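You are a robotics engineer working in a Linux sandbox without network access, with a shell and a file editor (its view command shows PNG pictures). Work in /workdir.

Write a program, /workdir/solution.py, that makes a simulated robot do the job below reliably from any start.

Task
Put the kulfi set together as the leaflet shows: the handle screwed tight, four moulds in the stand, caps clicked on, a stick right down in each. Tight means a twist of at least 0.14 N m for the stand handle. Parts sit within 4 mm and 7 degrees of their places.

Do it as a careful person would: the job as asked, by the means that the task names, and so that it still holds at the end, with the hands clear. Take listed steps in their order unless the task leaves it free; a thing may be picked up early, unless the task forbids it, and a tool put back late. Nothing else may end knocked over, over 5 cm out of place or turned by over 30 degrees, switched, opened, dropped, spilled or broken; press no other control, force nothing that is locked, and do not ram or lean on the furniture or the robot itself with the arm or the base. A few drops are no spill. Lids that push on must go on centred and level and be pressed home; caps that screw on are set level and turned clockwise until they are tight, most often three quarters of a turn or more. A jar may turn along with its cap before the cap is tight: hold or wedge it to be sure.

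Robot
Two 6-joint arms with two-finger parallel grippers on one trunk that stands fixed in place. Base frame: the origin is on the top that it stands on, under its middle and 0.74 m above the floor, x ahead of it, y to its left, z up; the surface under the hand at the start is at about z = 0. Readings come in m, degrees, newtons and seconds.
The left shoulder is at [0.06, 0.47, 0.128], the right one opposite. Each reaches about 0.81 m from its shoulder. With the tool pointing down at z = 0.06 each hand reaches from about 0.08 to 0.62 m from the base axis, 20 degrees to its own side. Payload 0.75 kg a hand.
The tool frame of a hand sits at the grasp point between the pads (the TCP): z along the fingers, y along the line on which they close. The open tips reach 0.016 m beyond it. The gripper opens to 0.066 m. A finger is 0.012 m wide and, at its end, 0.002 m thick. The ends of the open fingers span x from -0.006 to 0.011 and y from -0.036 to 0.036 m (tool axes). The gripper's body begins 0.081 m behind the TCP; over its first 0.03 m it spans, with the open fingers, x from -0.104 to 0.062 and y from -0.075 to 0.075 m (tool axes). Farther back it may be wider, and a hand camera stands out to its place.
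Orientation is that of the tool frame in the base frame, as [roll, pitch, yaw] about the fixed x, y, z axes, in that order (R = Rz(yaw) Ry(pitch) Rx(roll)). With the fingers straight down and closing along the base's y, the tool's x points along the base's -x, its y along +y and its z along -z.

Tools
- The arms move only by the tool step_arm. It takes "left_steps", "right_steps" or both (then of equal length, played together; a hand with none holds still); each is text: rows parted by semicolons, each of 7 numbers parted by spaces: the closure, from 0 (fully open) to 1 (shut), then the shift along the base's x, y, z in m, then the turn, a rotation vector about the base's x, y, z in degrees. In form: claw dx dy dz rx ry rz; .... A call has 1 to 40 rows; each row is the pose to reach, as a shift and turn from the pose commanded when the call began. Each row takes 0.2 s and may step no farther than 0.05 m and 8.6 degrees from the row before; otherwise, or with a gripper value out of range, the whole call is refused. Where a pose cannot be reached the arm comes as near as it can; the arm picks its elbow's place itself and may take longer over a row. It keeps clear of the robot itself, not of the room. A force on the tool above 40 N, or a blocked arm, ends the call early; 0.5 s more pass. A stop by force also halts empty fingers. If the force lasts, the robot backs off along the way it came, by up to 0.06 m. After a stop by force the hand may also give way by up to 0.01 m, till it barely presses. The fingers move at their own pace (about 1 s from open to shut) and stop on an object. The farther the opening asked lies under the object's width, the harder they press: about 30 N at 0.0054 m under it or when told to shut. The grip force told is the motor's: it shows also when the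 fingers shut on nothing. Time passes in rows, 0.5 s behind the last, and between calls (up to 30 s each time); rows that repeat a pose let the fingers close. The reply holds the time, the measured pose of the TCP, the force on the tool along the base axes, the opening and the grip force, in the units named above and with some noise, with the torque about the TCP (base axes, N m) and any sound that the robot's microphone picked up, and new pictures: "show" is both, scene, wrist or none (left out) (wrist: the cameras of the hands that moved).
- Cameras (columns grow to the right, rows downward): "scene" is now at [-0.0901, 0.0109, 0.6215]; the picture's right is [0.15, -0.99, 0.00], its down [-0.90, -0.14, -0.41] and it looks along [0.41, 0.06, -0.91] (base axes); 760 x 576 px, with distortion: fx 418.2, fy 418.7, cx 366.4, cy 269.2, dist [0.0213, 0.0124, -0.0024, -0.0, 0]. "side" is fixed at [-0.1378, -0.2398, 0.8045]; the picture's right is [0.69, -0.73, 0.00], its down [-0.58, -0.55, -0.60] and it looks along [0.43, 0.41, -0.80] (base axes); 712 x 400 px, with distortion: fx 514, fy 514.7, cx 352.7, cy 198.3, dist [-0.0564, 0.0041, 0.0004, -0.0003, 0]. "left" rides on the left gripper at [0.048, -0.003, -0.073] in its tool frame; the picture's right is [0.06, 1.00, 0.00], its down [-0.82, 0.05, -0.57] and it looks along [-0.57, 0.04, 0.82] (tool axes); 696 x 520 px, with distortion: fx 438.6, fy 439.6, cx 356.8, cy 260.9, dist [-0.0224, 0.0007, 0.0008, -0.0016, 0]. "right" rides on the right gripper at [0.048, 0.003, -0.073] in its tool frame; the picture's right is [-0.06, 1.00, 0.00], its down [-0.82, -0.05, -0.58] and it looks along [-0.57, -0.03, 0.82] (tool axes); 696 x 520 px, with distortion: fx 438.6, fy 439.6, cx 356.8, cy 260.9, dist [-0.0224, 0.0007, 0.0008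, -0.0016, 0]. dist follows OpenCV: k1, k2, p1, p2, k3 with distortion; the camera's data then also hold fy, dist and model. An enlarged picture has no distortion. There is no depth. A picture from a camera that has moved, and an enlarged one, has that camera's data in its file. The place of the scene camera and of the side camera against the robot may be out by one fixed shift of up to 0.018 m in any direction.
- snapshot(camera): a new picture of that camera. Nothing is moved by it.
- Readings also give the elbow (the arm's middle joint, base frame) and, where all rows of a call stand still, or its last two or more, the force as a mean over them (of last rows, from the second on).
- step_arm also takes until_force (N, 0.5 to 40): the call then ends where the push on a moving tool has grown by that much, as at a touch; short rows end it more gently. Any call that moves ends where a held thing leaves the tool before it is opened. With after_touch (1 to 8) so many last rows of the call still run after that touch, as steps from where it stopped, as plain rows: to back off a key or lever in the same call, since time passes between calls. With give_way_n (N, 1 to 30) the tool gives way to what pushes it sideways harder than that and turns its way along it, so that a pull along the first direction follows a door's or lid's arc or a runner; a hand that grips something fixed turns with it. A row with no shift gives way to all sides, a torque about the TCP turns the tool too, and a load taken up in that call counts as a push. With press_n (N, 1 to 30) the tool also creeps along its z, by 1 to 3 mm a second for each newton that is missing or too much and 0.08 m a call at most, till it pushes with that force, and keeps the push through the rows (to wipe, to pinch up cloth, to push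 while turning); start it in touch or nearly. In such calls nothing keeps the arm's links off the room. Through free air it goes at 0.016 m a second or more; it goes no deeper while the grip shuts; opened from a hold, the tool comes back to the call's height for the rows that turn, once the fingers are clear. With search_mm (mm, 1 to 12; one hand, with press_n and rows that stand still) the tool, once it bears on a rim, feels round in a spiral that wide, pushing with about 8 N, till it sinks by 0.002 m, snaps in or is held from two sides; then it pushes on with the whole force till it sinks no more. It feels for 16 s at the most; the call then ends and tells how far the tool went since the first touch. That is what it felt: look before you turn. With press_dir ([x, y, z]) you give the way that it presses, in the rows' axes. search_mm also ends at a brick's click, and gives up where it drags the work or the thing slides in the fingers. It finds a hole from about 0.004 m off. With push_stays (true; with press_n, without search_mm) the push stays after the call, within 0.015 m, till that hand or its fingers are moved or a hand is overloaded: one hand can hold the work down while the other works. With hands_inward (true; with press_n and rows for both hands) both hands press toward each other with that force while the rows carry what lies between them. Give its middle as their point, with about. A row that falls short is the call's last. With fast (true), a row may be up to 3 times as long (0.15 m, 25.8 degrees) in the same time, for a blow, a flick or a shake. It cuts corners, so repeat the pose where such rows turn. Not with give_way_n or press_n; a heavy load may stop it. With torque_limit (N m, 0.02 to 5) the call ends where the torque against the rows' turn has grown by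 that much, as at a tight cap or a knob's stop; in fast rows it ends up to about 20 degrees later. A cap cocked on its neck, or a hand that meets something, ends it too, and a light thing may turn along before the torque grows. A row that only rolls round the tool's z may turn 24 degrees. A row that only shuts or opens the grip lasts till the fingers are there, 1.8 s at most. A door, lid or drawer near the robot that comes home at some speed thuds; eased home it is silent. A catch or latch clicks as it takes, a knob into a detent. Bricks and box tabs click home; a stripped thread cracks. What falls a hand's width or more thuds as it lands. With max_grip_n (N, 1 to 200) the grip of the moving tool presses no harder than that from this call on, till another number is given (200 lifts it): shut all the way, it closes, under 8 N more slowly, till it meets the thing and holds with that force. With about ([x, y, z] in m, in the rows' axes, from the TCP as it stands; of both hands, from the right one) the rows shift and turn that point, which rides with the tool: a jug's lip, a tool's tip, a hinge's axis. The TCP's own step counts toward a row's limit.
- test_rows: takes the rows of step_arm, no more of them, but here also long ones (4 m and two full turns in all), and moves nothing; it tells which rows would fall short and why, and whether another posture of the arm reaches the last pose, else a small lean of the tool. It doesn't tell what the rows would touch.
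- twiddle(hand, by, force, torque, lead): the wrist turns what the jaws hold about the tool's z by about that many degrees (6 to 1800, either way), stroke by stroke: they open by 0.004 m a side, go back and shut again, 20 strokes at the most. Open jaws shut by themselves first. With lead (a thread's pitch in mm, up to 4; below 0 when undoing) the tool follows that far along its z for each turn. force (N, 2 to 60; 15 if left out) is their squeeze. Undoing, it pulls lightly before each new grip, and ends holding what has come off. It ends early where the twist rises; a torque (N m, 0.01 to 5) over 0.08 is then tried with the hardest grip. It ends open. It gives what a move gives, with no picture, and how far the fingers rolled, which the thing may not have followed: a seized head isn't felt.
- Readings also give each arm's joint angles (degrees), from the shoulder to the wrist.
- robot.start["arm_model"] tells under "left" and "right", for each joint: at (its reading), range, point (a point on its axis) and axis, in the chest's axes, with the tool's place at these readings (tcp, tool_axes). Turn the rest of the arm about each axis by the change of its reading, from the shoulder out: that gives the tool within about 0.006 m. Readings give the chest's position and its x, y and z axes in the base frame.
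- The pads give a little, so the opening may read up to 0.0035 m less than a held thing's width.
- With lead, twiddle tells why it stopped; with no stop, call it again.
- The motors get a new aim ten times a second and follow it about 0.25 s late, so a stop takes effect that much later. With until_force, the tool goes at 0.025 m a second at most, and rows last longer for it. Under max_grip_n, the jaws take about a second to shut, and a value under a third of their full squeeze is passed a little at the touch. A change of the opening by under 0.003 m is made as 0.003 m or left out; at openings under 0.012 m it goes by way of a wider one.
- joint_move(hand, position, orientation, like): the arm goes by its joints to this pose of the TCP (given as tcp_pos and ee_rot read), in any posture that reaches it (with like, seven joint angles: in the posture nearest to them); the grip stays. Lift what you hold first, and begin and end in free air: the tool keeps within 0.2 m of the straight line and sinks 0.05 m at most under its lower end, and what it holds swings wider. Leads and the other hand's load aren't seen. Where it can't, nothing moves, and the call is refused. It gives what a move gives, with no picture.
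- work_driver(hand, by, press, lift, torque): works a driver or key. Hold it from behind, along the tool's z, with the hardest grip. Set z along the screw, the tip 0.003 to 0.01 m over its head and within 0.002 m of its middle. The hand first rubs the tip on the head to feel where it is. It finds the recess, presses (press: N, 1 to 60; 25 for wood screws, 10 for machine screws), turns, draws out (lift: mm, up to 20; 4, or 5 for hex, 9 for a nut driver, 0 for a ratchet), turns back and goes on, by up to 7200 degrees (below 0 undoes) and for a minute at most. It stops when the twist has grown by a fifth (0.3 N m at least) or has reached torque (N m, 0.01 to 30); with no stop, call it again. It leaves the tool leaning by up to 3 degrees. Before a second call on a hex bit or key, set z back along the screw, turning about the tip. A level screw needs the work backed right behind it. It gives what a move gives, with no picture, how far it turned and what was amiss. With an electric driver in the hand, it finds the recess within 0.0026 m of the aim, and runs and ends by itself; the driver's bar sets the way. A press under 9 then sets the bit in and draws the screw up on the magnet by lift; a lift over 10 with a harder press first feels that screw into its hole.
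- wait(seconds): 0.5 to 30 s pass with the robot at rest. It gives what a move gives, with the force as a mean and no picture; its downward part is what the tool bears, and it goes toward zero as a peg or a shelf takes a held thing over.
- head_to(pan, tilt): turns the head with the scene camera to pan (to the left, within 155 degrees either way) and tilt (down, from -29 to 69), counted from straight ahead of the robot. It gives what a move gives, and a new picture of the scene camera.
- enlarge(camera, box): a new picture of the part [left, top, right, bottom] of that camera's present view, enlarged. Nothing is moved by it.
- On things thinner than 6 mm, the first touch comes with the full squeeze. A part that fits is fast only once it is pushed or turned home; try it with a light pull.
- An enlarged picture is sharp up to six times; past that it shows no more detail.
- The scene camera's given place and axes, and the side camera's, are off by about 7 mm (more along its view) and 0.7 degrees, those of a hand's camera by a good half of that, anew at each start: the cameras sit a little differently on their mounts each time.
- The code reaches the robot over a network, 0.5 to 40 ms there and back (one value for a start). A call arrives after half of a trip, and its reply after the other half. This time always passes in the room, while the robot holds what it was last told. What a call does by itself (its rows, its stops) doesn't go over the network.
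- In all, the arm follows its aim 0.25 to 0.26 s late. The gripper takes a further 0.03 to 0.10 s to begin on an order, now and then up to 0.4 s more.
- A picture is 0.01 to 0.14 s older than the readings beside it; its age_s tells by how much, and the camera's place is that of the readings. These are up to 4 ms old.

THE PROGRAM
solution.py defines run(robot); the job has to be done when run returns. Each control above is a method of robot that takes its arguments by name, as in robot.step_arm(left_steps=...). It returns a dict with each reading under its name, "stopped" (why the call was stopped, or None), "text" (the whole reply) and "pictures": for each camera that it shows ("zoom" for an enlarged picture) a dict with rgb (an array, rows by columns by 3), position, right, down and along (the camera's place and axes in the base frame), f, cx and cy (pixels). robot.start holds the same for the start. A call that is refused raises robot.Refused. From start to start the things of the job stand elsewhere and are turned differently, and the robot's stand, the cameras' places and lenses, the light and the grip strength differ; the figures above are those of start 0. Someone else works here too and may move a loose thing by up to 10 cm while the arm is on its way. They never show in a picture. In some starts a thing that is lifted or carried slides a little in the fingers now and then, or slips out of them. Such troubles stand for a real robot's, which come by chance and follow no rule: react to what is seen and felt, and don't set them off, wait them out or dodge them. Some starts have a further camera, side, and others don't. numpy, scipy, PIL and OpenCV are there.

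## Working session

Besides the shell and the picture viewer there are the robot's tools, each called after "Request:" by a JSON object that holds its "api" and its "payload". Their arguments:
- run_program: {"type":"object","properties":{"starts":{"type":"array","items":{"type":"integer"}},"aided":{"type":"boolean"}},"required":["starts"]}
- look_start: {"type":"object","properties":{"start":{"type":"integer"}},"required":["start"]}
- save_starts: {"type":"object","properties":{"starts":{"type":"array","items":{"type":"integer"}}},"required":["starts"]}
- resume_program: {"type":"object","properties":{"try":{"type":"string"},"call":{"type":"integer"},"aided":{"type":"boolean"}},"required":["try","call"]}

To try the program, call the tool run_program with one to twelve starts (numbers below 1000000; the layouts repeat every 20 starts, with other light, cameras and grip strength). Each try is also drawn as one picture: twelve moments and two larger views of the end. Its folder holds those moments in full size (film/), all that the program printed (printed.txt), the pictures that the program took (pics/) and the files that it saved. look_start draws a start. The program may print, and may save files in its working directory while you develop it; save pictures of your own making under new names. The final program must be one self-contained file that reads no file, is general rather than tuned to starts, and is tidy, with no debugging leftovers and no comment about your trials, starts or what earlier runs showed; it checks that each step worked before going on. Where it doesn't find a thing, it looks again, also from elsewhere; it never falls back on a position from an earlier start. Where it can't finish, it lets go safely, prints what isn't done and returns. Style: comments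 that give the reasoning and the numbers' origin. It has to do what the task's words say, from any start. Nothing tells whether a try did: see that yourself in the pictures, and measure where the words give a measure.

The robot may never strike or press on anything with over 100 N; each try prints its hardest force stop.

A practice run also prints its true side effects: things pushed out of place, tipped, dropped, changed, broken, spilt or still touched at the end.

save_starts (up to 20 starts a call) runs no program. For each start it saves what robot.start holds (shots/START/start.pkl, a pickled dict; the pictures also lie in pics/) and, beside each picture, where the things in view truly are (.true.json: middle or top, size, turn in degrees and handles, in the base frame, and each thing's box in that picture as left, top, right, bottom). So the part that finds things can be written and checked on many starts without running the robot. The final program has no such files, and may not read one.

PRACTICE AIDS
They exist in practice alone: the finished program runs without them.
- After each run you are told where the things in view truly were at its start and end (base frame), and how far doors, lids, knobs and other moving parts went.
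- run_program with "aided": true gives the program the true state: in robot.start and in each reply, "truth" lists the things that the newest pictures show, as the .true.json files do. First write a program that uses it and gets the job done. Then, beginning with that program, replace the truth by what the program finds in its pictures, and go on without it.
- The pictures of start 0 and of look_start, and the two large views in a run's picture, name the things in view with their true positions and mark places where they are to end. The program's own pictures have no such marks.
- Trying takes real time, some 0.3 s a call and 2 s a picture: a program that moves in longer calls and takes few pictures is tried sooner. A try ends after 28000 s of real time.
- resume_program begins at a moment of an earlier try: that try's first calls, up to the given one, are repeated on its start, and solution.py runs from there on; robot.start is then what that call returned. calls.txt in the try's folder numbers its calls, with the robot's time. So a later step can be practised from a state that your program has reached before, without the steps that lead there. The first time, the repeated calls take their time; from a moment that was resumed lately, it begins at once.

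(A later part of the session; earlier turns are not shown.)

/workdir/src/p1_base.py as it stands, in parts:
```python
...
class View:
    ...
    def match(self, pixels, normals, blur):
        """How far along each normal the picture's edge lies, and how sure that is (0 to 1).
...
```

```bash
cd /workdir && cat dev/harness.py dev/build.py dev/full.sh dev/drill.sh dev/res.sh dev/pic.py dev/r1.py dev/b1.py dev/t1.py; ls runs
```

```text
# development harness: loads src/p*.py into this module, adds logging, overlays and checkpoints
import sys, os, glob, pickle, time, json, traceback
for _f in sorted(glob.glob('/workdir/src/p*.py')): exec(compile(open(_f).read(), _f, 'exec'), globals())
np.set_printoptions(suppress=True, linewidth=200, precision=4)
STATE = {'n': 0, 't': 0, 'k': 0, 'truth': {}, 'overlay': True}
LOG = open('log.txt', 'w') if 'runs' in os.getcwd() or os.environ.get('DEVLOG') else open(os.devnull, 'w')
def note(*a):
    print(f"[{STATE['n']} {STATE['t']:.0f}s]", *a, file=LOG, flush=True)
def ps(T):
    return f"({T[0,3]*1e3:.1f},{T[1,3]*1e3:.1f},{T[2,3]*1e3:.1f}) z({np.degrees(T[0,2]):.1f},{np.degrees(T[1,2]):.1f},{T[2,2]:.2f})"
def gs(A, B):
    g = gap(A, B); return f"{(g[:3]*1e3).round(1)}mm {np.degrees(g[3:]).round(1)}deg"
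class Rec:
    def __init__(s, robot): s.r = robot; s.start = robot.start; s.Refused = robot.Refused; s.calls = open('detail.txt', 'w'); s.all = open('all.pkl', 'wb')
    def __getattr__(s, name):
        def call(**k):
            r = getattr(s.r, name)(**k); STATE['n'] += 1; STATE['t'] = r.get('time_s', STATE['t'])
            if r.get('truth'): STATE['truth'] = r['truth']
            pickle.dump((name, k, {a: b for a, b in r.items() if a != 'pictures'}), s.all); s.all.flush()
            side = k.get('hand') or ('left' if 'left_steps' in k else 'right' if 'right_steps' in k else None)
            kk = {a: (b.count(';') + 1 if a.endswith('_steps') else b) for a, b in k.items()}
            extra = [l for l in r.get('text', '').split('\n') if l and not l.startswith(('left_', 'right_', 'time_s', 'chest', 'head pan')) and 'joints allow' not in l]
            print(STATE['n'], STATE['t'], name, kk, r.get('stopped') or '', *([r[side + x] for x in ('_tcp_pos', '_contact_force', '_ft_torque', '_gripper_width')] if side and 'left_tcp_pos' in r else []), extra if name not in ('snapshot', 'enlarge') else '', file=s.calls, flush=True)
            return r
        return call
def draw(view, items, name=None, crop=True):
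    im = np.clip(view.rgb, 0, 255).astype(np.uint8)[..., ::-1].copy(); im[view.masked > 0] //= 2
    for shape, T, colour in items:
        for u, v in view.outline(shape, T)[1]: cv2.circle(im, (int(u * 4), int(v * 4)), 3, colour, -1, cv2.LINE_AA, 2)
    if name: os.makedirs('ov', exist_ok=True); cv2.imwrite(f'ov/{name}.jpg', im)
    return im
_fit = fit
def fit(views, shape, T, trust, expected=None, others=(), *a, **k):
    R, share = _fit(views, shape, T, trust, expected, others, *a, **k)
    if STATE['overlay'] and max(v.size[0] for v in views) < 1000:
        kind = next((n for n, s in SHAPES.items() if s is shape), 'wires'); STATE['k'] += 1
        for i, v in enumerate(views): draw(v, [(shape, T if expected is None else expected, (255, 0, 0)), (shape, R, (0, 255, 0))], f"{STATE['n']:04d}_{STATE['k']:03d}{'abc'[i]}_{kind}_{int(share*100)}")
    return R, share
class _P(pickle.Pickler):
    def persistent_id(s, o):
        if isinstance(o, Rec): return 'robot'
        if isinstance(o, (Turned, Wires)): return next((n for n, v in globals().items() if v is o), None)
def _vstate(v): return {**v.__dict__, 'maps': {}, 'rgb': v.rgb.clip(0, 255).astype(np.uint8)}
def _vset(v, d): v.__dict__.update(d); v.rgb = v.rgb.astype(np.float32)
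View.__getstate__, View.__setstate__ = _vstate, _vset
def checkpoint(job, name):
    if job.earlier is not None and job.earlier.dtype != np.uint8: job.earlier = job.earlier.clip(0, 255).round().astype(np.uint8)
    with open(f'ck_{name}.pkl', 'wb') as f: _P(f).dump((job, STATE['n']))
    note('checkpoint', name)
def restore(path, robot=None):
    class U(pickle.Unpickler):
        def persistent_load(s, pid): return robot if pid == 'robot' else globals()[pid]
    job, STATE['n'] = U(open(path, 'rb')).load()
    for a in job.arms:
        if not hasattr(a, 'command'): a.command = a.undrooped(a.joints()) + a.slack
    return job
def true_parts(things):
    out = []
    for t in things:
        kind = {'kulfi stand': 'stand', 'kulfi mould': 'mould', 'mould cap': 'cap', 'kulfi stick': 'stick', 'stand handle': 'handle'}.get(t['name'])
        if not kind: continue
        R = rot(t['yaw'] * DEG * Z) @ rot((-90 * DEG if t['tilt'] > 60 else 0) * X)
        out.append(Part(kind, pose(R, t['centre']) @ shift(-SHAPES[kind].middle)))
    return out

_pano = Head.panorama
def _panorama(self):
    v = _pano(self); n = STATE['n']
    cv2.imwrite(f'pano{n}.png', np.clip(v.rgb[..., ::-1], 0, 255).astype(np.uint8)); pickle.dump((v.f, v.c, v.T), open(f'pano{n}.pkl', 'wb'))
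    return v
Head.panorama = _panorama
def compare(c):
    c.link.call('snapshot', camera='scene'); pickle.dump(STATE['truth'], open(f"truth{STATE['n']}.pkl", 'wb'))
    out = []
    for t in true_parts(STATE['truth']):
        P = c.room.all(t.kind)
        d = min(([round(x * 1e3) for x in p.centre() - t.centre()] for p in P), key=np.linalg.norm) if P else None
        out.append(f'{t.kind}{d}')
    note('vs truth', ' '.join(out), {k: len(c.room.all(k)) for k in COUNTS})

def extra(r): return [l for l in r.get('text', '').split('\n') if l and not l.startswith(('left_', 'right_', 'time_s', 'chest', 'head pan')) and 'joints allow' not in l]
def zoom(c, point, r, name):
    v = c.head_view(point, r); draw(v, [], f"{STATE['n']:04d}_{name}"); return v

def tell_truth(c):
    c.link.call('snapshot', camera='scene')
    note('truth', [(t['name'].split()[-1], [round(x * 1e3) for x in t['centre']], t.get('tilt'), t.get('yaw')) for t in STATE['truth'] if 'cloth' not in t['name']], [a.opening() for a in c.arms])

def drill(job, kind, count, seed, deaf=False):
    """lets parts of this kind fall on their way"""
    rng = np.random.default_rng(seed); left = [count, deaf, False]
    _travel, _carry, _call = Arm.travel, Hands.carry, Link.call
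    def fall(arm):
        left[0] -= 1; left[2] = False; note('DROP', kind, ps(arm.tool() @ arm.held.grip.in_hand))
        arm.jaws(min(OPEN, arm.held.grip.width + 8 * MM)); arm.jaws(0); raise Trouble('drill')
    def carry(s, arm, goal, hover):
        if arm.held.kind == kind and left[0] > 0 and rng.random() < 0.75:
            if rng.random() < 0.3: fall(arm)
            left[2] = True
        _carry(s, arm, goal, hover)
    def travel(arm, corners, *a, **k):
        if not (left[2] and arm.held): return _travel(arm, corners, *a, **k)
        u = rng.uniform(0.05, 1) * len(corners); i = int(u); way = [arm.joints(), *corners]
        _travel(arm, [*corners[:i], way[i] + (u - i) * (way[i + 1] - way[i])]); fall(arm)
    def call(s, *a, **k):
        n = s.snaps; r = _call(s, *a, **k)
        if left[1] and s.snaps > n: s.snaps = n; left[1] = False; note('DEAF')
        return r
    Arm.travel, Hands.carry, Link.call = travel, carry, call
import glob
def source(): return ''.join(open(f).read() for f in sorted(glob.glob('/workdir/src/p*.py')))
#!/bin/bash
cat > /workdir/solution.py <<F
import sys; sys.path.insert(0,'/workdir/dev')
from harness import *
def run(robot):
    Job(Rec(robot)).work()
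F
#!/bin/bash
cat > /workdir/solution.py <<G
import sys; sys.path.insert(0,'/workdir/dev')
from harness import *
def run(robot):
    job = Job(Rec(robot)); n = int(os.getcwd().split('start')[-1].split('/')[0])
    kind = ['handle', 'mould', 'cap', 'stick'][n % 4]
    drill(job, kind, 2, n, kind == 'handle')
    job.work()
G
#!/bin/bash
# res.sh run call : writes a solution.py that goes on from that checkpoint
cat > /workdir/solution.py <<F
import sys; sys.path.insert(0,'/workdir/dev')
from harness import *
def run(robot):
    restore('/workdir/runs/$1/ck_$2.pkl', Rec(robot)).work()
F
from r1 import *
_C = {}
def picture(run, n):
    if run not in _C:
        C = calls(run); shots = [i + 1 for i, c in enumerate(C) if c[0] in ('snapshot', 'enlarge', 'head_to')]
        files = sorted((f for f in glob.glob(f'/workdir/runs/{run}/pics/*.png') if not os.path.basename(f).startswith('000')), key=lambda f: int(os.path.basename(f).split('_')[0]))
        assert len(files) == len(shots), (len(files), len(shots))
        _C[run] = C, dict(zip(shots, files))
    C, F = _C[run]; p = json.load(open(F[n][:-3] + 'json')); p['rgb'] = cv2.imread(F[n])[..., ::-1]; return p
def reading(run, n): picture(run, 11); return [c for c in _C[run][0][:n] if 'left_tcp_pos' in c[2]][-1][2]
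def hand_view(job, run, n):
    p = picture(run, n); arm = next(a for a in job.arms if a.side == _C[run][0][n - 1][1]['camera'])
    job.link.reading = reading(run, n); job.link.call = lambda *a, **k: {'pictures': {arm.side: p}}
    return arm.look()
def truth_at(run, n): picture(run, 11); return [c for c in _C[run][0][:n] if c[2].get('truth')][-1][2]['truth']
def tile(ims, path='/workdir/m.png', h=520):
    cv2.imwrite(path, np.concatenate([cv2.resize(i, None, fx=h / i.shape[0], fy=h / i.shape[0]) for i in ims], axis=1))
def crop(v, im, point, r):
    u, w = v.pixels(point).astype(int); k = int(r / v.pixel_size(point)); return im[max(0, w - k):w + k, max(0, u - k):u + k]
from b1 import *
import harness
def calls(run):
    out=[]
    with open(f'/workdir/runs/{run}/all.pkl','rb') as f:
        while True:
            try: out.append(pickle.load(f))
            except EOFError: return out
if __name__=='__main__':
  for run,ck,n in (('022_start104',274,284),('022_start107',423,437),('022_start113',268,278)):
    job=restore(f'/workdir/runs/{run}/ck_{ck}.pkl'); C=calls(run)
    kind=next(iter(job.left_to_do()))
    cost, part, T, arm, grip, goal = job.plan(kind)
    job.link.reading=[c for c in C[:n] if 'left_tcp_pos' in c[2]][-1][2]
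    arm.held, part.arm, part.grip = part, arm, copy.copy(grip)
    room=job.room
    g = room.seat_pose(kind,goal) if isinstance(goal,int) else goal
    hover = HOVER[kind]*MM if isinstance(goal,int) else LIFT
    c,tool=job.stance(arm,g,grip,hover)
    q=arm.reach(lifted(tool,hover))
    print(run,c,np.degrees(arm.joints()),np.degrees(q),room.clearance(arm,[arm.joints(),q]), 'other', np.degrees(room.other(arm).joints()-room.other(arm).rest_posture()))
    path=np.linspace(arm.joints(),q,20); print((room.clearance(arm,path)*1e3).round())
    for k in range(3):
        t=time.time()
        try: r=room.route(arm,q); print(len(r),time.time()-t)
        except Trouble as e: print(e,time.time()-t)
from harness import *
STATE['overlay'] = False
def loadpano(path):
    f, c, T = pickle.load(open(f'/workdir/runs/{path}.pkl', 'rb'))[:3]
    v = View({'rgb': cv2.imread(f'/workdir/runs/{path}.png')[..., ::-1], 'f': f[0], 'cx': c[0], 'cy': c[1]}, T)
    v.masked = cv2.dilate((v.rgb.max(axis=2) < 2).astype(np.uint8), np.ones((7, 7))) > 0; return v
from b1 import *
import harness
def cell(run, n):
    class R: start = pickle.load(open(f'/workdir/shots/{n % 20}/start.pkl', 'rb'))
    c = Cell(R())
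    if os.path.exists(f'/workdir/runs/{run}/parked.pkl'): c.link.reading = pickle.load(open(f'/workdir/runs/{run}/parked.pkl', 'rb'))
    else: c.link.reading = pickle.load(open(f'/workdir/runs/018_start1/parked.pkl', 'rb'))
    return c
if __name__ == '__main__':
    if len(sys.argv) == 2: harness.LOG = sys.stdout
    for path in sys.argv[1:]:
        run = path.split('/')[0]; n = int(run.split('start')[1]); c = cell(run, n); v = loadpano(path)
        class Hd:
            def panorama(s): return v
        c.head = Hd(); t = time.time()
        try: c.survey()
        except Trouble as e: print(e)
        print(path, round(time.time() - t, 1), {k: len(c.room.all(k)) for k in COUNTS}, [(p.kind, p.seat) for p in c.room.seated()])
        cv2.imwrite('/workdir/m.png', draw(v, [(p.shape, p.T, (0, 255, 0)) for p in c.room.parts]))
002_start0
003_start0
004_start0
005_start33
005_start48
005_start8
006_start0
007_start0
007_start9
008_start0
009_start0
010_start0
011_start0
012_start0
013_start0
014_start0
015_start0
016_start0
017_start0
018_start1
018_start11
018_start13
018_start16
018_start17
018_start18
018_start2
018_start8
019_start0
019_start2
020_start0
021_start0
022_start101
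022_start103
022_start104
022_start105
022_start107
022_start111
022_start113
022_start118
023_start120
023_start121
023_start122
023_start123
023_start124
023_start125
023_start126
023_start127
023_start128
023_start129
023_start130
023_start131
```

```bash
cd /workdir && cat > dev/build.py <<'E'
import glob, re, sys
def source(): return ''.join(open(f).read() for f in sorted(glob.glob('/workdir/src/p*.py')))
def clean():
    return ''.join(l for l in source().splitlines(True) if not re.match(r'\s*(note|compare|checkpoint|tell_truth)\(', l))
if __name__ == '__main__':
    s = clean(); compile(s, 'solution.py', 'exec'); open('/workdir/solution.py', 'w').write(s)
    print(len(s.splitlines()), 'lines; long:', [i + 1 for i, l in enumerate(s.splitlines()) if len(l) > 120])
E
python dev/build.py; grep -nE "note\(|ps\(|gs\(|STATE|extra\(|tell_truth|checkpoint" solution.py; cp -r src src_v3; python -c "import pyflakes" 
```

```text
2026 lines; long: [1513, 1646, 1771, 1816, 1830, 1836, 1907]
424:    def edge_maps(self, shrink):
450:    maps = [np.pad(edge, k + 1) for edge in view.edge_maps(shrink)]
919:    def gaps(self, arm, path, opening=None, spare=(), now=True):
942:        return self.gaps(arm, path, opening).min(axis=1)
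952:        gaps = self.gaps(arm, path, opening, spare, now=False)Traceback (most recent call last):
  File "<string>", line 1, in <module>
    import pyflakes
ModuleNotFoundError: No module named 'pyflakes'
```

Request:
{"api": "run_program", "payload": {"starts": [212,214,215,216,217,219]}}

```text
start 212: the program ran to its end; ended at 1054 s after 639 calls; force stops 0; side effects: none; picture: runs/024_start212/film.png
truly, at the start (base frame, m): kulfi stand middle [0.353, 0.133, 0.032], turned -87.0 degrees; kulfi mould middle [0.296, 0.375, 0.03], turned -90.0 degrees; kulfi stick middle [0.265, -0.18, 0.072], turned -90.0 degrees; kulfi mould middle [0.296, 0.295, 0.03], turned -90.0 degrees; kulfi stick middle [0.31, -0.182, 0.072], turned -90.0 degrees; kulfi mould middle [0.424, 0.375, 0.03], turned -90.0 degrees; kulfi stick middle [0.353, -0.18, 0.072], turned -90.0 degrees; kulfi mould middle [0.424, 0.295, 0.03], turned -90.0 degrees; kulfi stick middle [0.4, -0.18, 0.072], turned -90.0 degrees; mould cap middle [0.267, -0.045, 0.015], turned -90.0 degrees; mould cap middle [0.329, -0.1, 0.015], turned -90.0 degrees; mould cap middle [0.391, -0.045, 0.015], turned -90.0 degrees; mould cap middle [0.453, -0.1, 0.015], turned -90.0 degrees; stand handle middle [0.458, -0.18, 0.065], turned -90.0 degrees; cap tray middle [0.36, -0.115, 0.018], turned -90.0 degrees; mould tray middle [0.36, 0.335, 0.013], turned -90.0 degrees
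truly, at the end (base frame, m): kulfi stand middle [0.353, 0.135, 0.032], turned -118.0 degrees; kulfi mould middle [0.339, 0.184, 0.048], turned 171.0 degrees; kulfi stick middle [0.339, 0.185, 0.076], turned -95.0 degrees; kulfi mould middle [0.304, 0.12, 0.048], turned -89.0 degrees; kulfi stick middle [0.402, 0.15, 0.076], turned -151.0 degrees; kulfi mould middle [0.401, 0.15, 0.048], turned 142.0 degrees; kulfi stick middle [0.304, 0.12, 0.076], turned -78.0 degrees; kulfi mould middle [0.368, 0.086, 0.048], turned -50.0 degrees; kulfi stick middle [0.368, 0.085, 0.076], turned -87.0 degrees; mould cap middle [0.304, 0.12, 0.093], turned -45.0 degrees; mould cap middle [0.368, 0.086, 0.093], turned 8.0 degrees; mould cap middle [0.339, 0.184, 0.093], turned -119.0 degrees; mould cap middle [0.401, 0.15, 0.093], turned -178.0 degrees; stand handle middle [0.353, 0.135, 0.115], turned -23.0 degrees; mould tray middle [0.36, 0.335, 0.013], turned -90.0 degrees; roti cloth middle [0.206, 0.831, 0.013], its own corners [[0.13, 0.836, 0.001], [0.206, 0.878, 0.001], [0.332, 0.882, 0.001], [0.219, 0.781, 0.001]], 30% lying open
Looking again: the cap is not where it was.

start 214: the program ran to its end; ended at 1019 s after 631 calls; force stops 0; side effects: none; picture: runs/024_start214/film.png
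truly, at the start (base frame, m): kulfi stand middle [0.316, 0.169, 0.032], turned -89.0 degrees; kulfi mould middle [0.246, 0.425, 0.03], turned -90.0 degrees; kulfi stick middle [0.215, -0.13, 0.072], turned -90.0 degrees; kulfi mould middle [0.246, 0.345, 0.03], turned -90.0 degrees; kulfi stick middle [0.26, -0.132, 0.072], turned -90.0 degrees; kulfi mould middle [0.374, 0.425, 0.03], turned -90.0 degrees; kulfi stick middle [0.303, -0.13, 0.072], turned -90.0 degrees; kulfi mould middle [0.374, 0.345, 0.03], turned -90.0 degrees; kulfi stick middle [0.35, -0.13, 0.072], turned -90.0 degrees; mould cap middle [0.217, 0.005, 0.015], turned -90.0 degrees; mould cap middle [0.279, -0.05, 0.015], turned -90.0 degrees; mould cap middle [0.341, 0.005, 0.015], turned -90.0 degrees; mould cap middle [0.403, -0.05, 0.015], turned -90.0 degrees; stand handle middle [0.408, -0.13, 0.065], turned -90.0 degrees; cap tray middle [0.31, -0.065, 0.018], turned -90.0 degrees; kulfi leaflet middle [0.558, 0.054, 0.133], turned -90.0 degrees
truly, at the end (base frame, m): kulfi stand middle [0.311, 0.174, 0.032], turned -115.0 degrees; kulfi mould middle [0.358, 0.192, 0.048], turned 165.0 degrees; kulfi stick middle [0.264, 0.156, 0.075], turned 17.0 degrees; kulfi mould middle [0.292, 0.221, 0.048], turned 165.0 degrees; kulfi stick middle [0.292, 0.221, 0.076], turned -135.0 degrees; kulfi mould middle [0.265, 0.156, 0.048], turned -85.0 degrees; kulfi stick middle [0.358, 0.193, 0.076], turned -92.0 degrees; kulfi mould middle [0.328, 0.125, 0.048], turned -44.0 degrees; kulfi stick middle [0.328, 0.125, 0.076], turned -88.0 degrees; mould cap middle [0.292, 0.221, 0.093], turned -45.0 degrees; mould cap middle [0.358, 0.192, 0.093], turned -179.0 degrees; mould cap middle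 [0.265, 0.156, 0.093], turned 24.0 degrees; mould cap middle [0.328, 0.125, 0.093], turned 4.0 degrees; stand handle middle [0.311, 0.174, 0.115], turned 35.0 degrees; mould tray middle [0.31, 0.385, 0.013], turned -90.0 degrees

start 215: the program ran to its end; ended at 1047 s after 632 calls; force stops 0; side effects: none; picture: runs/024_start215/film.png
truly, at the start (base frame, m): kulfi stand middle [0.3, 0.064, 0.032], turned -77.0 degrees; kulfi mould middle [0.246, 0.325, 0.03], turned -90.0 degrees; kulfi stick middle [0.215, -0.23, 0.072], turned -90.0 degrees; kulfi mould middle [0.246, 0.245, 0.03], turned -90.0 degrees; kulfi stick middle [0.26, -0.232, 0.072], turned -90.0 degrees; kulfi mould middle [0.374, 0.325, 0.03], turned -90.0 degrees; kulfi stick middle [0.303, -0.23, 0.072], turned -90.0 degrees; kulfi mould middle [0.374, 0.245, 0.03], turned -90.0 degrees; kulfi stick middle [0.35, -0.23, 0.072], turned -90.0 degrees; mould cap middle [0.217, -0.095, 0.015], turned -90.0 degrees; mould cap middle [0.279, -0.15, 0.015], turned -90.0 degrees; mould cap middle [0.341, -0.095, 0.015], turned -90.0 degrees; mould cap middle [0.403, -0.15, 0.015], turned -90.0 degrees; stand handle middle [0.408, -0.23, 0.065], turned -90.0 degrees; cap tray middle [0.31, -0.165, 0.018], turned -90.0 degrees; mould tray middle [0.31, 0.285, 0.013], turned -90.0 degrees
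truly, at the end (base frame, m): kulfi stand middle [0.297, 0.066, 0.032], turned -91.0 degrees; kulfi mould middle [0.333, 0.101, 0.048], turned 158.0 degrees; kulfi stick middle [0.334, 0.102, 0.076], turned -111.0 degrees; kulfi mould middle [0.261, 0.103, 0.048], turned -91.0 degrees; kulfi stick middle [0.262, 0.103, 0.076], turned -152.0 degrees; kulfi mould middle [0.26, 0.031, 0.048], turned -110.0 degrees; kulfi stick middle [0.333, 0.03, 0.076], turned -90.0 degrees; kulfi mould middle [0.333, 0.03, 0.048], turned 14.0 degrees; kulfi stick middle [0.26, 0.03, 0.076], turned -79.0 degrees; mould cap middle [0.333, 0.101, 0.093], turned -161.0 degrees; mould cap middle [0.333, 0.03, 0.093], turned 39.0 degrees; mould cap middle [0.26, 0.031, 0.093], turned -171.0 degrees; mould cap middle [0.261, 0.103, 0.093], turned -41.0 degrees; stand handle middle [0.297, 0.066, 0.115], turned -131.0 degrees; mould tray middle [0.31, 0.285, 0.013], turned -90.0 degrees; roti cloth middle [0.156, 0.781, 0.013], its own corners [[0.08, 0.786, 0.001], [0.156, 0.828, 0.001], [0.282, 0.832, 0.001], [0.169, 0.731, 0.001]], 30% lying open

start 216: the program ran to its end; ended at 998 s after 627 calls; force stops 0; side effects: none; picture: runs/024_start216/film.png
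truly, at the start (base frame, m): kulfi stand middle [0.366, 0.19, 0.032], turned -93.0 degrees; kulfi mould middle [0.296, 0.425, 0.03], turned -90.0 degrees; kulfi stick middle [0.265, -0.13, 0.072], turned -90.0 degrees; kulfi mould middle [0.296, 0.345, 0.03], turned -90.0 degrees; kulfi stick middle [0.309, -0.132, 0.072], turned -90.0 degrees; kulfi mould middle [0.424, 0.425, 0.03], turned -90.0 degrees; kulfi stick middle [0.353, -0.13, 0.072], turned -90.0 degrees; kulfi mould middle [0.424, 0.345, 0.03], turned -90.0 degrees; kulfi stick middle [0.4, -0.13, 0.072], turned -90.0 degrees; mould cap middle [0.267, 0.005, 0.015], turned -90.0 degrees; mould cap middle [0.329, -0.05, 0.015], turned -90.0 degrees; mould cap middle [0.391, 0.005, 0.015], turned -90.0 degrees; mould cap middle [0.453, -0.05, 0.015], turned -90.0 degrees; stand handle middle [0.458, -0.13, 0.065], turned -90.0 degrees; cap tray middle [0.36, -0.065, 0.018], turned -90.0 degrees; mould tray middle [0.36, 0.385, 0.013], turned -90.0 degrees
truly, at the end (base frame, m): kulfi stand middle [0.366, 0.191, 0.032], turned -115.0 degrees; kulfi mould middle [0.318, 0.173, 0.048], turned -74.0 degrees; kulfi stick middle [0.318, 0.173, 0.076], turned 15.0 degrees; kulfi mould middle [0.412, 0.208, 0.048], turned 166.0 degrees; kulfi stick middle [0.348, 0.239, 0.076], turned -143.0 degrees; kulfi mould middle [0.348, 0.239, 0.048], turned 176.0 degrees; kulfi stick middle [0.384, 0.144, 0.075], turned -14.0 degrees; kulfi mould middle [0.385, 0.144, 0.048], turned -43.0 degrees; kulfi stick middle [0.412, 0.209, 0.076], turned -157.0 degrees; mould cap middle [0.412, 0.208, 0.094], turned -112.0 degrees; mould cap middle [0.318, 0.173, 0.093], turned 16.0 degrees; mould cap middle [0.348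, 0.239, 0.093], turned -154.0 degrees; mould cap middle [0.385, 0.144, 0.093], turned -3.0 degrees; stand handle middle [0.366, 0.191, 0.115], turned -84.0 degrees; mould tray middle [0.36, 0.385, 0.013], turned -90.0 degrees
Looking again: the mould sits askew.
Looking again: the cap is not where it was.

start 217: the program ran to its end; ended at 1060 s after 632 calls; force stops 0; side effects: none; picture: runs/024_start217/film.png
truly, at the start (base frame, m): kulfi stand middle [0.366, 0.089, 0.032], turned -94.0 degrees; kulfi mould middle [0.296, 0.325, 0.03], turned -90.0 degrees; kulfi stick middle [0.27, -0.234, 0.072], turned -86.0 degrees; kulfi mould middle [0.296, 0.245, 0.03], turned -90.0 degrees; kulfi stick middle [0.314, -0.233, 0.072], turned -86.0 degrees; kulfi mould middle [0.424, 0.325, 0.03], turned -90.0 degrees; kulfi stick middle [0.358, -0.228, 0.072], turned -86.0 degrees; kulfi mould middle [0.424, 0.245, 0.03], turned -90.0 degrees; kulfi stick middle [0.405, -0.225, 0.072], turned -86.0 degrees; mould cap middle [0.263, -0.099, 0.015], turned -86.0 degrees; mould cap middle [0.329, -0.15, 0.015], turned -86.0 degrees; mould cap middle [0.387, -0.091, 0.015], turned -86.0 degrees; mould cap middle [0.452, -0.142, 0.015], turned -86.0 degrees; stand handle middle [0.463, -0.222, 0.065], turned -86.0 degrees; cap tray middle [0.361, -0.163, 0.018], turned -86.0 degrees; mould tray middle [0.36, 0.285, 0.013], turned -90.0 degrees
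truly, at the end (base frame, m): kulfi stand middle [0.364, 0.088, 0.032], turned -115.0 degrees; kulfi mould middle [0.316, 0.071, 0.048], turned -107.0 degrees; kulfi stick middle [0.347, 0.137, 0.076], turned -92.0 degrees; kulfi mould middle [0.347, 0.137, 0.048], turned 163.0 degrees; kulfi stick middle [0.412, 0.106, 0.076], turned 32.0 degrees; kulfi mould middle [0.412, 0.105, 0.048], turned 140.0 degrees; kulfi stick middle [0.315, 0.071, 0.076], turned -153.0 degrees; kulfi mould middle [0.38, 0.04, 0.048], turned -38.0 degrees; kulfi stick middle [0.38, 0.04, 0.076], turned -85.0 degrees; mould cap middle [0.347, 0.137, 0.093], turned -134.0 degrees; mould cap middle [0.316, 0.071, 0.093], turned -24.0 degrees; mould cap middle [0.412, 0.105, 0.093], turned -174.0 degrees; mould cap middle [0.38, 0.04, 0.093], turned 28.0 degrees; stand handle middle [0.364, 0.088, 0.115], turned 58.0 degrees; roti cloth middle [0.206, 0.781, 0.013], its own corners [[0.13, 0.786, 0.001], [0.206, 0.828, 0.001], [0.332, 0.832, 0.001], [0.219, 0.731, 0.001]], 30% lying open; mould tray middle [0.36, 0.285, 0.013], turned -90.0 degrees

start 219: the program ran to its end; ended at 1071 s after 667 calls; force stops 0; side effects: none; picture: runs/024_start219/film.png
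truly, at the start (base frame, m): kulfi stand middle [0.303, 0.073, 0.032], turned -94.0 degrees; kulfi mould middle [0.246, 0.325, 0.03], turned -90.0 degrees; kulfi stick middle [0.215, -0.23, 0.072], turned -90.0 degrees; kulfi mould middle [0.246, 0.245, 0.03], turned -90.0 degrees; kulfi stick middle [0.259, -0.232, 0.072], turned -90.0 degrees; kulfi mould middle [0.374, 0.325, 0.03], turned -90.0 degrees; kulfi stick middle [0.303, -0.23, 0.072], turned -90.0 degrees; kulfi mould middle [0.374, 0.245, 0.03], turned -90.0 degrees; kulfi stick middle [0.35, -0.23, 0.072], turned -90.0 degrees; mould cap middle [0.217, -0.095, 0.015], turned -90.0 degrees; mould cap middle [0.279, -0.15, 0.015], turned -90.0 degrees; mould cap middle [0.341, -0.095, 0.015], turned -90.0 degrees; mould cap middle [0.403, -0.15, 0.015], turned -90.0 degrees; stand handle middle [0.408, -0.23, 0.065], turned -90.0 degrees; cap tray middle [0.31, -0.165, 0.018], turned -90.0 degrees; kulfi leaflet middle [0.569, -0.033, 0.133], turned -91.0 degrees
truly, at the end (base frame, m): kulfi stand middle [0.302, 0.081, 0.032], turned -118.0 degrees; kulfi mould middle [0.351, 0.096, 0.048], turned 161.0 degrees; kulfi stick middle [0.287, 0.129, 0.076], turned -97.0 degrees; kulfi mould middle [0.253, 0.066, 0.048], turned -34.0 degrees; kulfi stick middle [0.352, 0.096, 0.076], turned 28.0 degrees; kulfi mould middle [0.287, 0.129, 0.048], turned 170.0 degrees; kulfi stick middle [0.252, 0.065, 0.076], turned -156.0 degrees; kulfi mould middle [0.317, 0.032, 0.048], turned 1.0 degrees; kulfi stick middle [0.317, 0.032, 0.076], turned -77.0 degrees; mould cap middle [0.287, 0.129, 0.093], turned -145.0 degrees; mould cap middle [0.253, 0.066, 0.093], turned -37.0 degrees; mould cap middle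 [0.317, 0.032, 0.093], turned -127.0 degrees; mould cap middle [0.351, 0.096, 0.093], turned -167.0 degrees; stand handle middle [0.302, 0.081, 0.115], turned 31.0 degrees; mould tray middle [0.31, 0.285, 0.013], turned -90.0 degrees; roti cloth middle [0.156, 0.781, 0.013], its own corners [[0.08, 0.786, 0.001], [0.156, 0.828, 0.001], [0.282, 0.832, 0.001], [0.169, 0.73, 0.001]], 30% lying open
```

View /workdir/runs/024_start216/film.png

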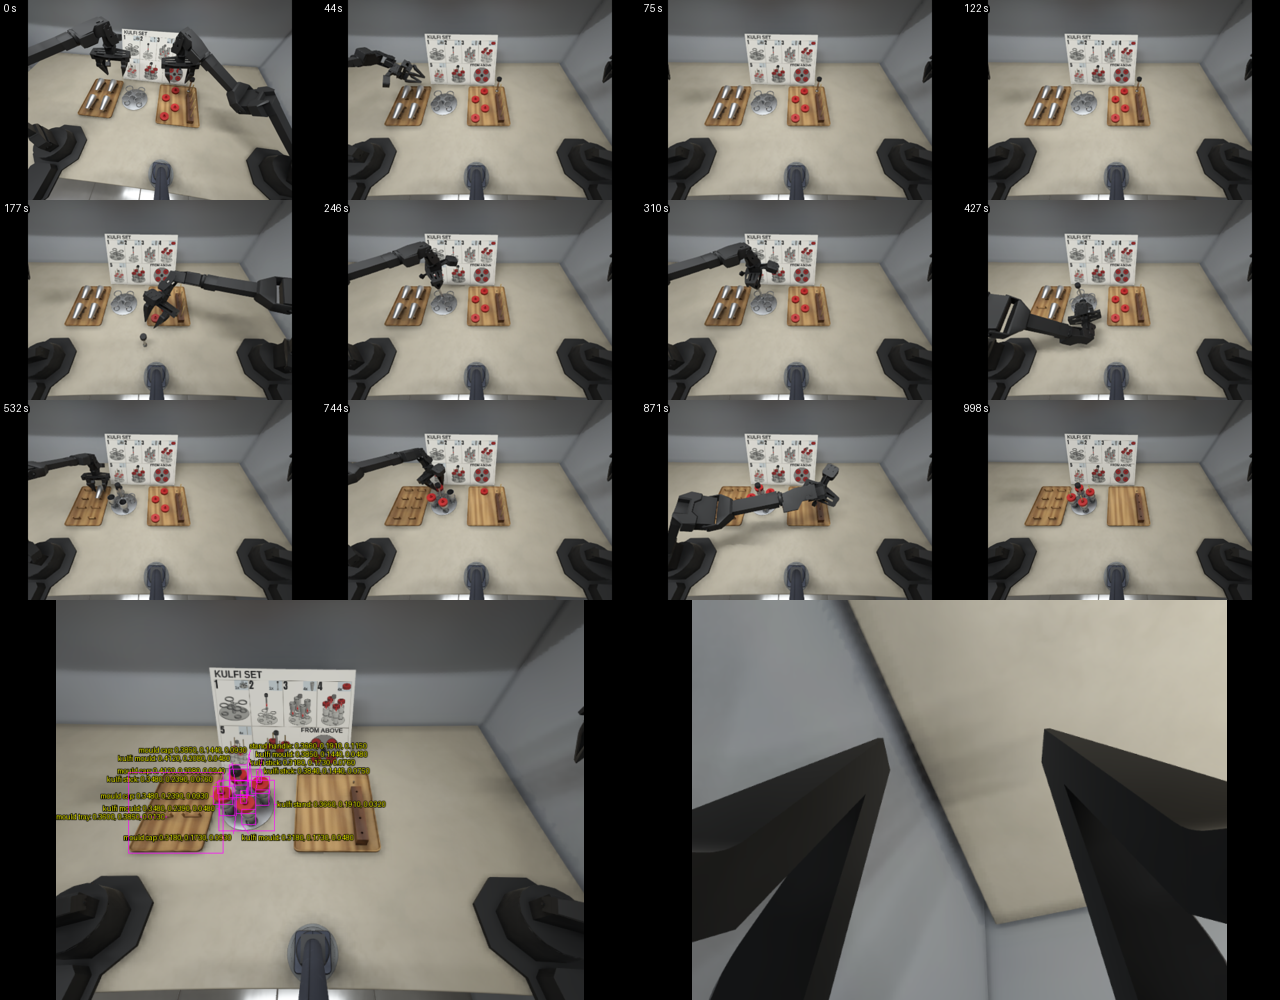

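```bash
cd /workdir; cp solution.py solution_024.py; ls runs/024_start216 runs/024_start216/film; for s in 212 216; do cat runs/024_start$s/printed.txt; done; head -c 1500 runs/024_start216/calls.txt; du -sh runs; df -h /workdir | tail -1
```

```text
runs/024_start216:
calls.txt
film
film.png
pics
printed.txt
solution.py

runs/024_start216/film:
00_0s.png
01_44s.png
02_75s.png
03_122s.png
04_177s.png
05_246s.png
06_310s.png
07_427s.png
08_532s.png
09_744s.png
10_871s.png
11_998s.png
Looking again: the cap is not where it was.
Looking again: the mould sits askew.
Looking again: the cap is not where it was.
1 4.2 s step_arm
2 5.0 s joint_move
3 10.9 s step_arm
4 11.6 s joint_move
5 12.8 s head_to
6 12.8 s enlarge
7 13.0 s enlarge
8 13.1 s enlarge
9 13.2 s enlarge
10 13.3 s enlarge
11 13.4 s enlarge
12 24.5 s enlarge
13 30.5 s step_arm
14 31.6 s wait
15 31.6 s snapshot
16 35.0 s step_arm
17 36.1 s wait
18 36.1 s snapshot
19 43.9 s step_arm
20 44.9 s wait
21 45.0 s snapshot
22 52.4 s step_arm
23 53.4 s wait
24 53.4 s snapshot
25 56.4 s step_arm
26 57.5 s wait
27 57.5 s snapshot
28 62.0 s step_arm
29 63.1 s wait
30 63.1 s snapshot
31 66.5 s step_arm
32 67.5 s wait
33 67.5 s snapshot
34 74.8 s step_arm
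35 75.6 s joint_move
36 83.8 s step_arm
37 84.8 s wait
38 84.8 s snapshot
39 88.0 s step_arm
40 89.0 s wait
41 89.1 s snapshot
42 93.6 s step_arm
43 94.7 s wait
44 94.7 s snapshot
45 96.8 s step_arm
46 97.8 s wait
47 97.8 s snapshot
48 102.8 s step_arm
49 103.9 s wait
50 103.9 s snapshot
51 107.8 s step_arm
52 108.8 s wait
53 108.8 s snapshot
54 112.2 s step_arm
55 113.2 s wait
56 113.2 s snapshot
57 121.7 s step_arm
58 122.5 s joint_move
59 122.8 s enlarge
60 123.2 s enlarge
61 123.7 s enlarge
62 123.8 s enlarge
63 123.9 s enlarge
64 124.0 s enlarge
65 124.1 s enlarge
66 124.2 s enlarge
67 147.4 s step_arm
68 153.1 s step_arm
69 153.2 s snapshot
70 155.1 s step_arm
71 155.1 s snapshot
72 156.6 s step_arm
73 157.9 s step_arm
74 158.9 s step_arm
75 160.4 s step_arm
76 162.3 s step_arm
77 162.3 s snapshot
78 166.3 s step_arm
79 166.3 s snapshot
80 168.3 s step_arm
81 169.2 s step_arm
8214G	runs
/dev/vda        252G   15G   67G  19% /
```

```bash
cd /workdir/runs && grep -vE "checkpoint|down |watch stand|in hand|seated" 023_start128/log.txt | cut -c1-330 | sed -n 14,70p
```

```text
[11 12s] seek handle (356.6,-294.5,3.8) z(0.0,0.6,1.00) None 
[11 12s] hinted mould 0.78 (158.7,174.1,28.8) z(57.3,0.2,-0.02) 0.76 (158.5,253.4,29.0) z(57.3,0.1,-0.02) 0.80 (284.9,173.6,29.6) z(57.3,0.1,-0.02) 0.78 (285.0,252.7,29.4) z(57.3,0.1,-0.02) 0.67 (221.0,-18.3,3.0) z(-1.1,0.4,1.00) 0.42 (295.8,-19.2,3.6) z(0.0,0.2,1.00) 0.44 (294.5,52.2,3.2) z(-0.2,-0.5,1.00) 0.65 (220.5,50.0,3.1)
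[11 12s] seek mould (284.9,173.6,29.6) z(57.3,0.1,-0.02) None 
[11 12s] seek mould (285.0,252.7,29.4) z(57.3,0.1,-0.02) None 
[11 12s] seek mould (158.7,174.1,28.8) z(57.3,0.2,-0.02) None 
[11 12s] seek mould (158.5,253.4,29.0) z(57.3,0.1,-0.02) None 
[11 12s] hinted cap
[11 12s] searched cap 0.81 (279.4,-165.2,3.8) z(-0.6,0.5,1.00) 0.81 (222.4,-224.9,3.7) z(-0.2,0.7,1.00) 0.81 (156.8,-175.1,3.5) z(-0.1,0.4,1.00) 0.80 (344.8,-214.9,3.9) z(-0.7,0.6,1.00) 0.65 (154.3,-172.9,25.1) z(-0.6,0.5,-1.00) 0.63 (219.2,-222.4,25.3) z(-0.6,0.2,-1.00)
[11 12s] seek cap (279.4,-165.2,3.8) z(-0.6,0.5,1.00) None 
[11 12s] seek cap (222.4,-224.9,3.7) z(-0.2,0.7,1.00) None 
[11 12s] seek cap (156.8,-175.1,3.5) z(-0.1,0.4,1.00) None 
[11 12s] seek cap (344.8,-214.9,3.9) z(-0.7,0.6,1.00) None 
[11 12s] hinted stick 0.81 (164.8,-309.2,4.0) z(0.4,0.3,1.00) 0.79 (210.3,-306.7,4.2) z(-0.4,-0.6,1.00) 0.78 (251.8,-300.0,4.2) z(-0.4,-0.6,1.00) 0.78 (297.2,-297.2,4.7) z(0.5,0.0,1.00)
[11 12s] seek stick (164.8,-309.2,4.0) z(0.4,0.3,1.00) None 
[11 12s] seek stick (210.3,-306.7,4.2) z(-0.4,-0.6,1.00) None 
[11 12s] seek stick (297.2,-297.2,4.7) z(0.5,0.0,1.00) None 
[11 12s] seek stick (251.8,-300.0,4.2) z(-0.4,-0.6,1.00) None 
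[58 127s] calibration [2.  0.7 0.4 0.6 0.9 0.9 1.4 0.8 0.8 0.8 0.9 0.6 1.  0.8] dict_values([array([ 0.0039, -0.0106,  0.0973]), array([-0.0025, -0.0102,  0.0944])]) [ 0.2571  0.0329 -0.    ] [array([ 0.8,  0.1, -0. ,  0.2, -0. , -1.2, -0. , -0.1, -0.8,  0.1,  0.1, -0. , -0.1, -0.7, -0.8,  0.1, -0.2, -0.2,  0.8, -1.1, -0.8, -0.1
[66 127s] hinted leaflet
[66 127s] searched leaflet 0.81 (412.1,-127.8,6.7) z(28.8,-0.6,0.86) 0.81 (411.7,-128.3,7.1) z(28.6,-0.6,0.87) 0.79 (416.4,-128.5,4.2) z(27.9,-0.8,0.87) 0.78 (418.1,-128.4,3.3) z(27.2,-0.9,0.88) 0.61 (414.7,-27.9,5.5) z(30.1,-0.8,0.85) 0.61 (418.4,-27.5,3.5) z(28.8,-1.0,0.86)
[66 127s] seek leaflet (412.1,-127.8,6.7) z(28.8,-0.6,0.86) None 
[66 127s] hinted cap tray
[66 127s] searched cap tray 0.80 (243.4,-222.2,-1.0) z(0.5,-0.2,1.00) 0.79 (243.5,-222.1,-0.6) z(0.8,-0.3,1.00) 0.78 (242.6,-221.7,0.2) z(0.6,-0.7,1.00) 0.59 (304.7,-217.6,-1.3) z(2.8,-0.9,1.00) 0.57 (240.3,-219.2,-0.7) z(0.1,0.3,1.00) 0.55 (319.9,-213.9,-0.0) z(-0.5,-0.8,1.00)
[66 127s] seek cap tray (243.4,-222.2,-1.0) z(0.5,-0.2,1.00) None 
[66 127s] hinted mould tray
[66 127s] searched mould tray 0.82 (260.6,231.7,-0.1) z(0.6,0.7,1.00) 0.82 (260.6,231.7,-0.1) z(0.7,0.7,1.00) 0.82 (259.6,231.4,0.4) z(0.3,0.9,1.00) 0.81 (260.2,231.5,0.1) z(0.5,0.9,1.00) 0.53 (217.6,231.9,-0.9) z(-0.5,1.7,1.00) 0.46 (260.7,301.0,-0.0) z(0.6,-0.6,1.00)
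[66 127s] seek mould tray (260.6,231.7,-0.1) z(0.6,0.7,1.00) None 
[66 127s] hinted stand 0.83 (257.5,33.2,-0.2) z(-0.1,-0.1,1.00)
[66 127s] hinted handle 0.40 (248.9,40.9,53.1) z(0.2,-0.1,1.00)
[66 127s] searched handle 0.77 (346.1,-280.1,3.9) z(-0.2,0.1,1.00) 0.60 (440.7,-341.1,10.1) z(-48.9,29.8,0.03) 0.57 (335.5,-266.0,9.4) z(44.6,-35.9,0.03) 0.54 (315.3,-321.2,9.7) z(57.3,-0.4,0.03) 0.51 (463.3,-353.4,9.0) z(-52.6,22.5,0.05) 0.45 (359.0,-307.7,10.0) z(54.1,-18.7,0.03)
[66 127s] seek handle (346.1,-280.1,3.9) z(-0.2,0.1,1.00) None 
[66 127s] hinted mould 0.79 (151.2,192.6,29.7) z(57.3,-0.3,-0.00) 0.77 (152.0,272.7,29.4) z(57.3,-0.4,-0.00) 0.80 (279.2,191.6,29.8) z(57.3,-0.6,0.00) 0.79 (280.4,271.7,29.4) z(57.3,-0.6,0.00) 0.43 (287.1,-2.8,3.5) z(0.1,0.0,1.00) 0.48 (285.9,69.1,3.1) z(0.1,-0.7,1.00) 0.64 (216.8,68.9,1.6) z(-1.2,-0.6,1.00) 0.67 (212.7,-1.5,3.1
[66 127s] seek mould (279.2,191.6,29.8) z(57.3,-0.6,0.00) None 
[66 127s] seek mould (280.4,271.7,29.4) z(57.3,-0.6,0.00) None 
[66 127s] seek mould (151.2,192.6,29.7) z(57.3,-0.3,-0.00) None 
[66 127s] seek mould (152.0,272.7,29.4) z(57.3,-0.4,-0.00) None 
[66 127s] hinted cap
[66 127s] searched cap 0.81 (269.3,-149.6,4.3) z(-0.8,0.4,1.00) 0.81 (211.2,-208.8,4.3) z(-0.5,0.6,1.00) 0.81 (145.7,-158.2,3.9) z(-0.3,0.2,1.00) 0.80 (334.8,-200.1,4.5) z(-1.1,0.6,1.00) 0.64 (143.4,-156.2,25.3) z(-0.7,0.5,-1.00) 0.62 (265.6,-147.8,25.5) z(0.1,-0.2,-1.00)
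[66 127s] seek cap (269.3,-149.6,4.3) z(-0.8,0.4,1.00) None 
[66 127s] seek cap (211.2,-208.8,4.3) z(-0.5,0.6,1.00) None 
[66 127s] seek cap (145.7,-158.2,3.9) z(-0.3,0.2,1.00) None 
[66 127s] seek cap (334.8,-200.1,4.5) z(-1.1,0.6,1.00) None 
[66 127s] hinted stick 0.81 (153.0,-293.1,3.9) z(-0.1,-0.1,1.00) 0.79 (198.6,-290.9,4.2) z(-0.8,-0.9,1.00) 0.78 (241.1,-285.2,3.8) z(-1.0,-0.9,1.00) 0.78 (286.8,-282.8,4.4) z(0.1,-0.3,1.00)
[66 127s] seek stick (153.0,-293.1,3.9) z(-0.1,-0.1,1.00) None 
[66 127s] seek stick (198.6,-290.9,4.2) z(-0.8,-0.9,1.00) None 
[66 127s] seek stick (286.8,-282.8,4.4) z(0.1,-0.3,1.00) None 
[66 127s] seek stick (241.1,-285.2,3.8) z(-1.0,-0.9,1.00) None 
[67 127s] vs truth stand[-3, -4, -1] mould[0, -3, -1] stick[-6, -2, -1] mould[-1, -3, 0] stick[-5, -3, 0] mould[0, -4, -1] stick[-6, -2, -1] mould[-1, -4, 0] stick[-6, -3, 0] cap[-4, -2, 0] cap[-5, -3, 0] cap[-5, -4, 0] cap[-5, -4, 1] handle[-5, -5, -1] {'leaflet': 1, 'cap tray': 1, 'mould tray': 1, 'stand': 1, 'handle': 1, 'mou
[67 127s] PLAN handle 7.0 (346.1,-280.1,3.9) z(-0.2,0.1,1.00) right 20 (120.0,30.0,0.0) z(0.0,0.0,1.00)
[70 154s] sight handle 0.71 [-0.8 -0.7 -0.6]mm [-0.   0.1 -0. ]deg
[72 156s] sight handle 0.72 [-0.3  0.5 -0.2]mm [ 0.1  0.3 -0. ]deg
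[75 160s] gripped handle 0.0267 [-0.1  0.  -1.9]mm [ 0.   0.2 -0.1]deg
[78 163s] DROP handle (347.6,-280.4,119.6) z(0.3,0.1,1.00)
[80 166s] TROUBLE drill
[81 166s] truth [('stand', [260, 37, 32], 0, -90.0), ('mould', [196, 275, 30], 90, -90.0), ('stick', [158, -291, 72], 0, -86.0), ('mould', [196, 195, 30], 90, -90.0), ('stick', [203, -287, 72], 0, -86.0), ('mould', [324, 275, 30], 90, -90.0), ('stick', [246, -284, 72], 2, -86.0), ('mould', [324, 195, 30], 90, -90.0), ('stick', [
[90 171s] hinted leaflet 0.82 (411.5,-128.0,7.2) z(28.6,-0.7,0.87)
[90 171s] seek leaflet (411.5,-128.0,7.2) z(28.6,-0.7,0.87) None 
```

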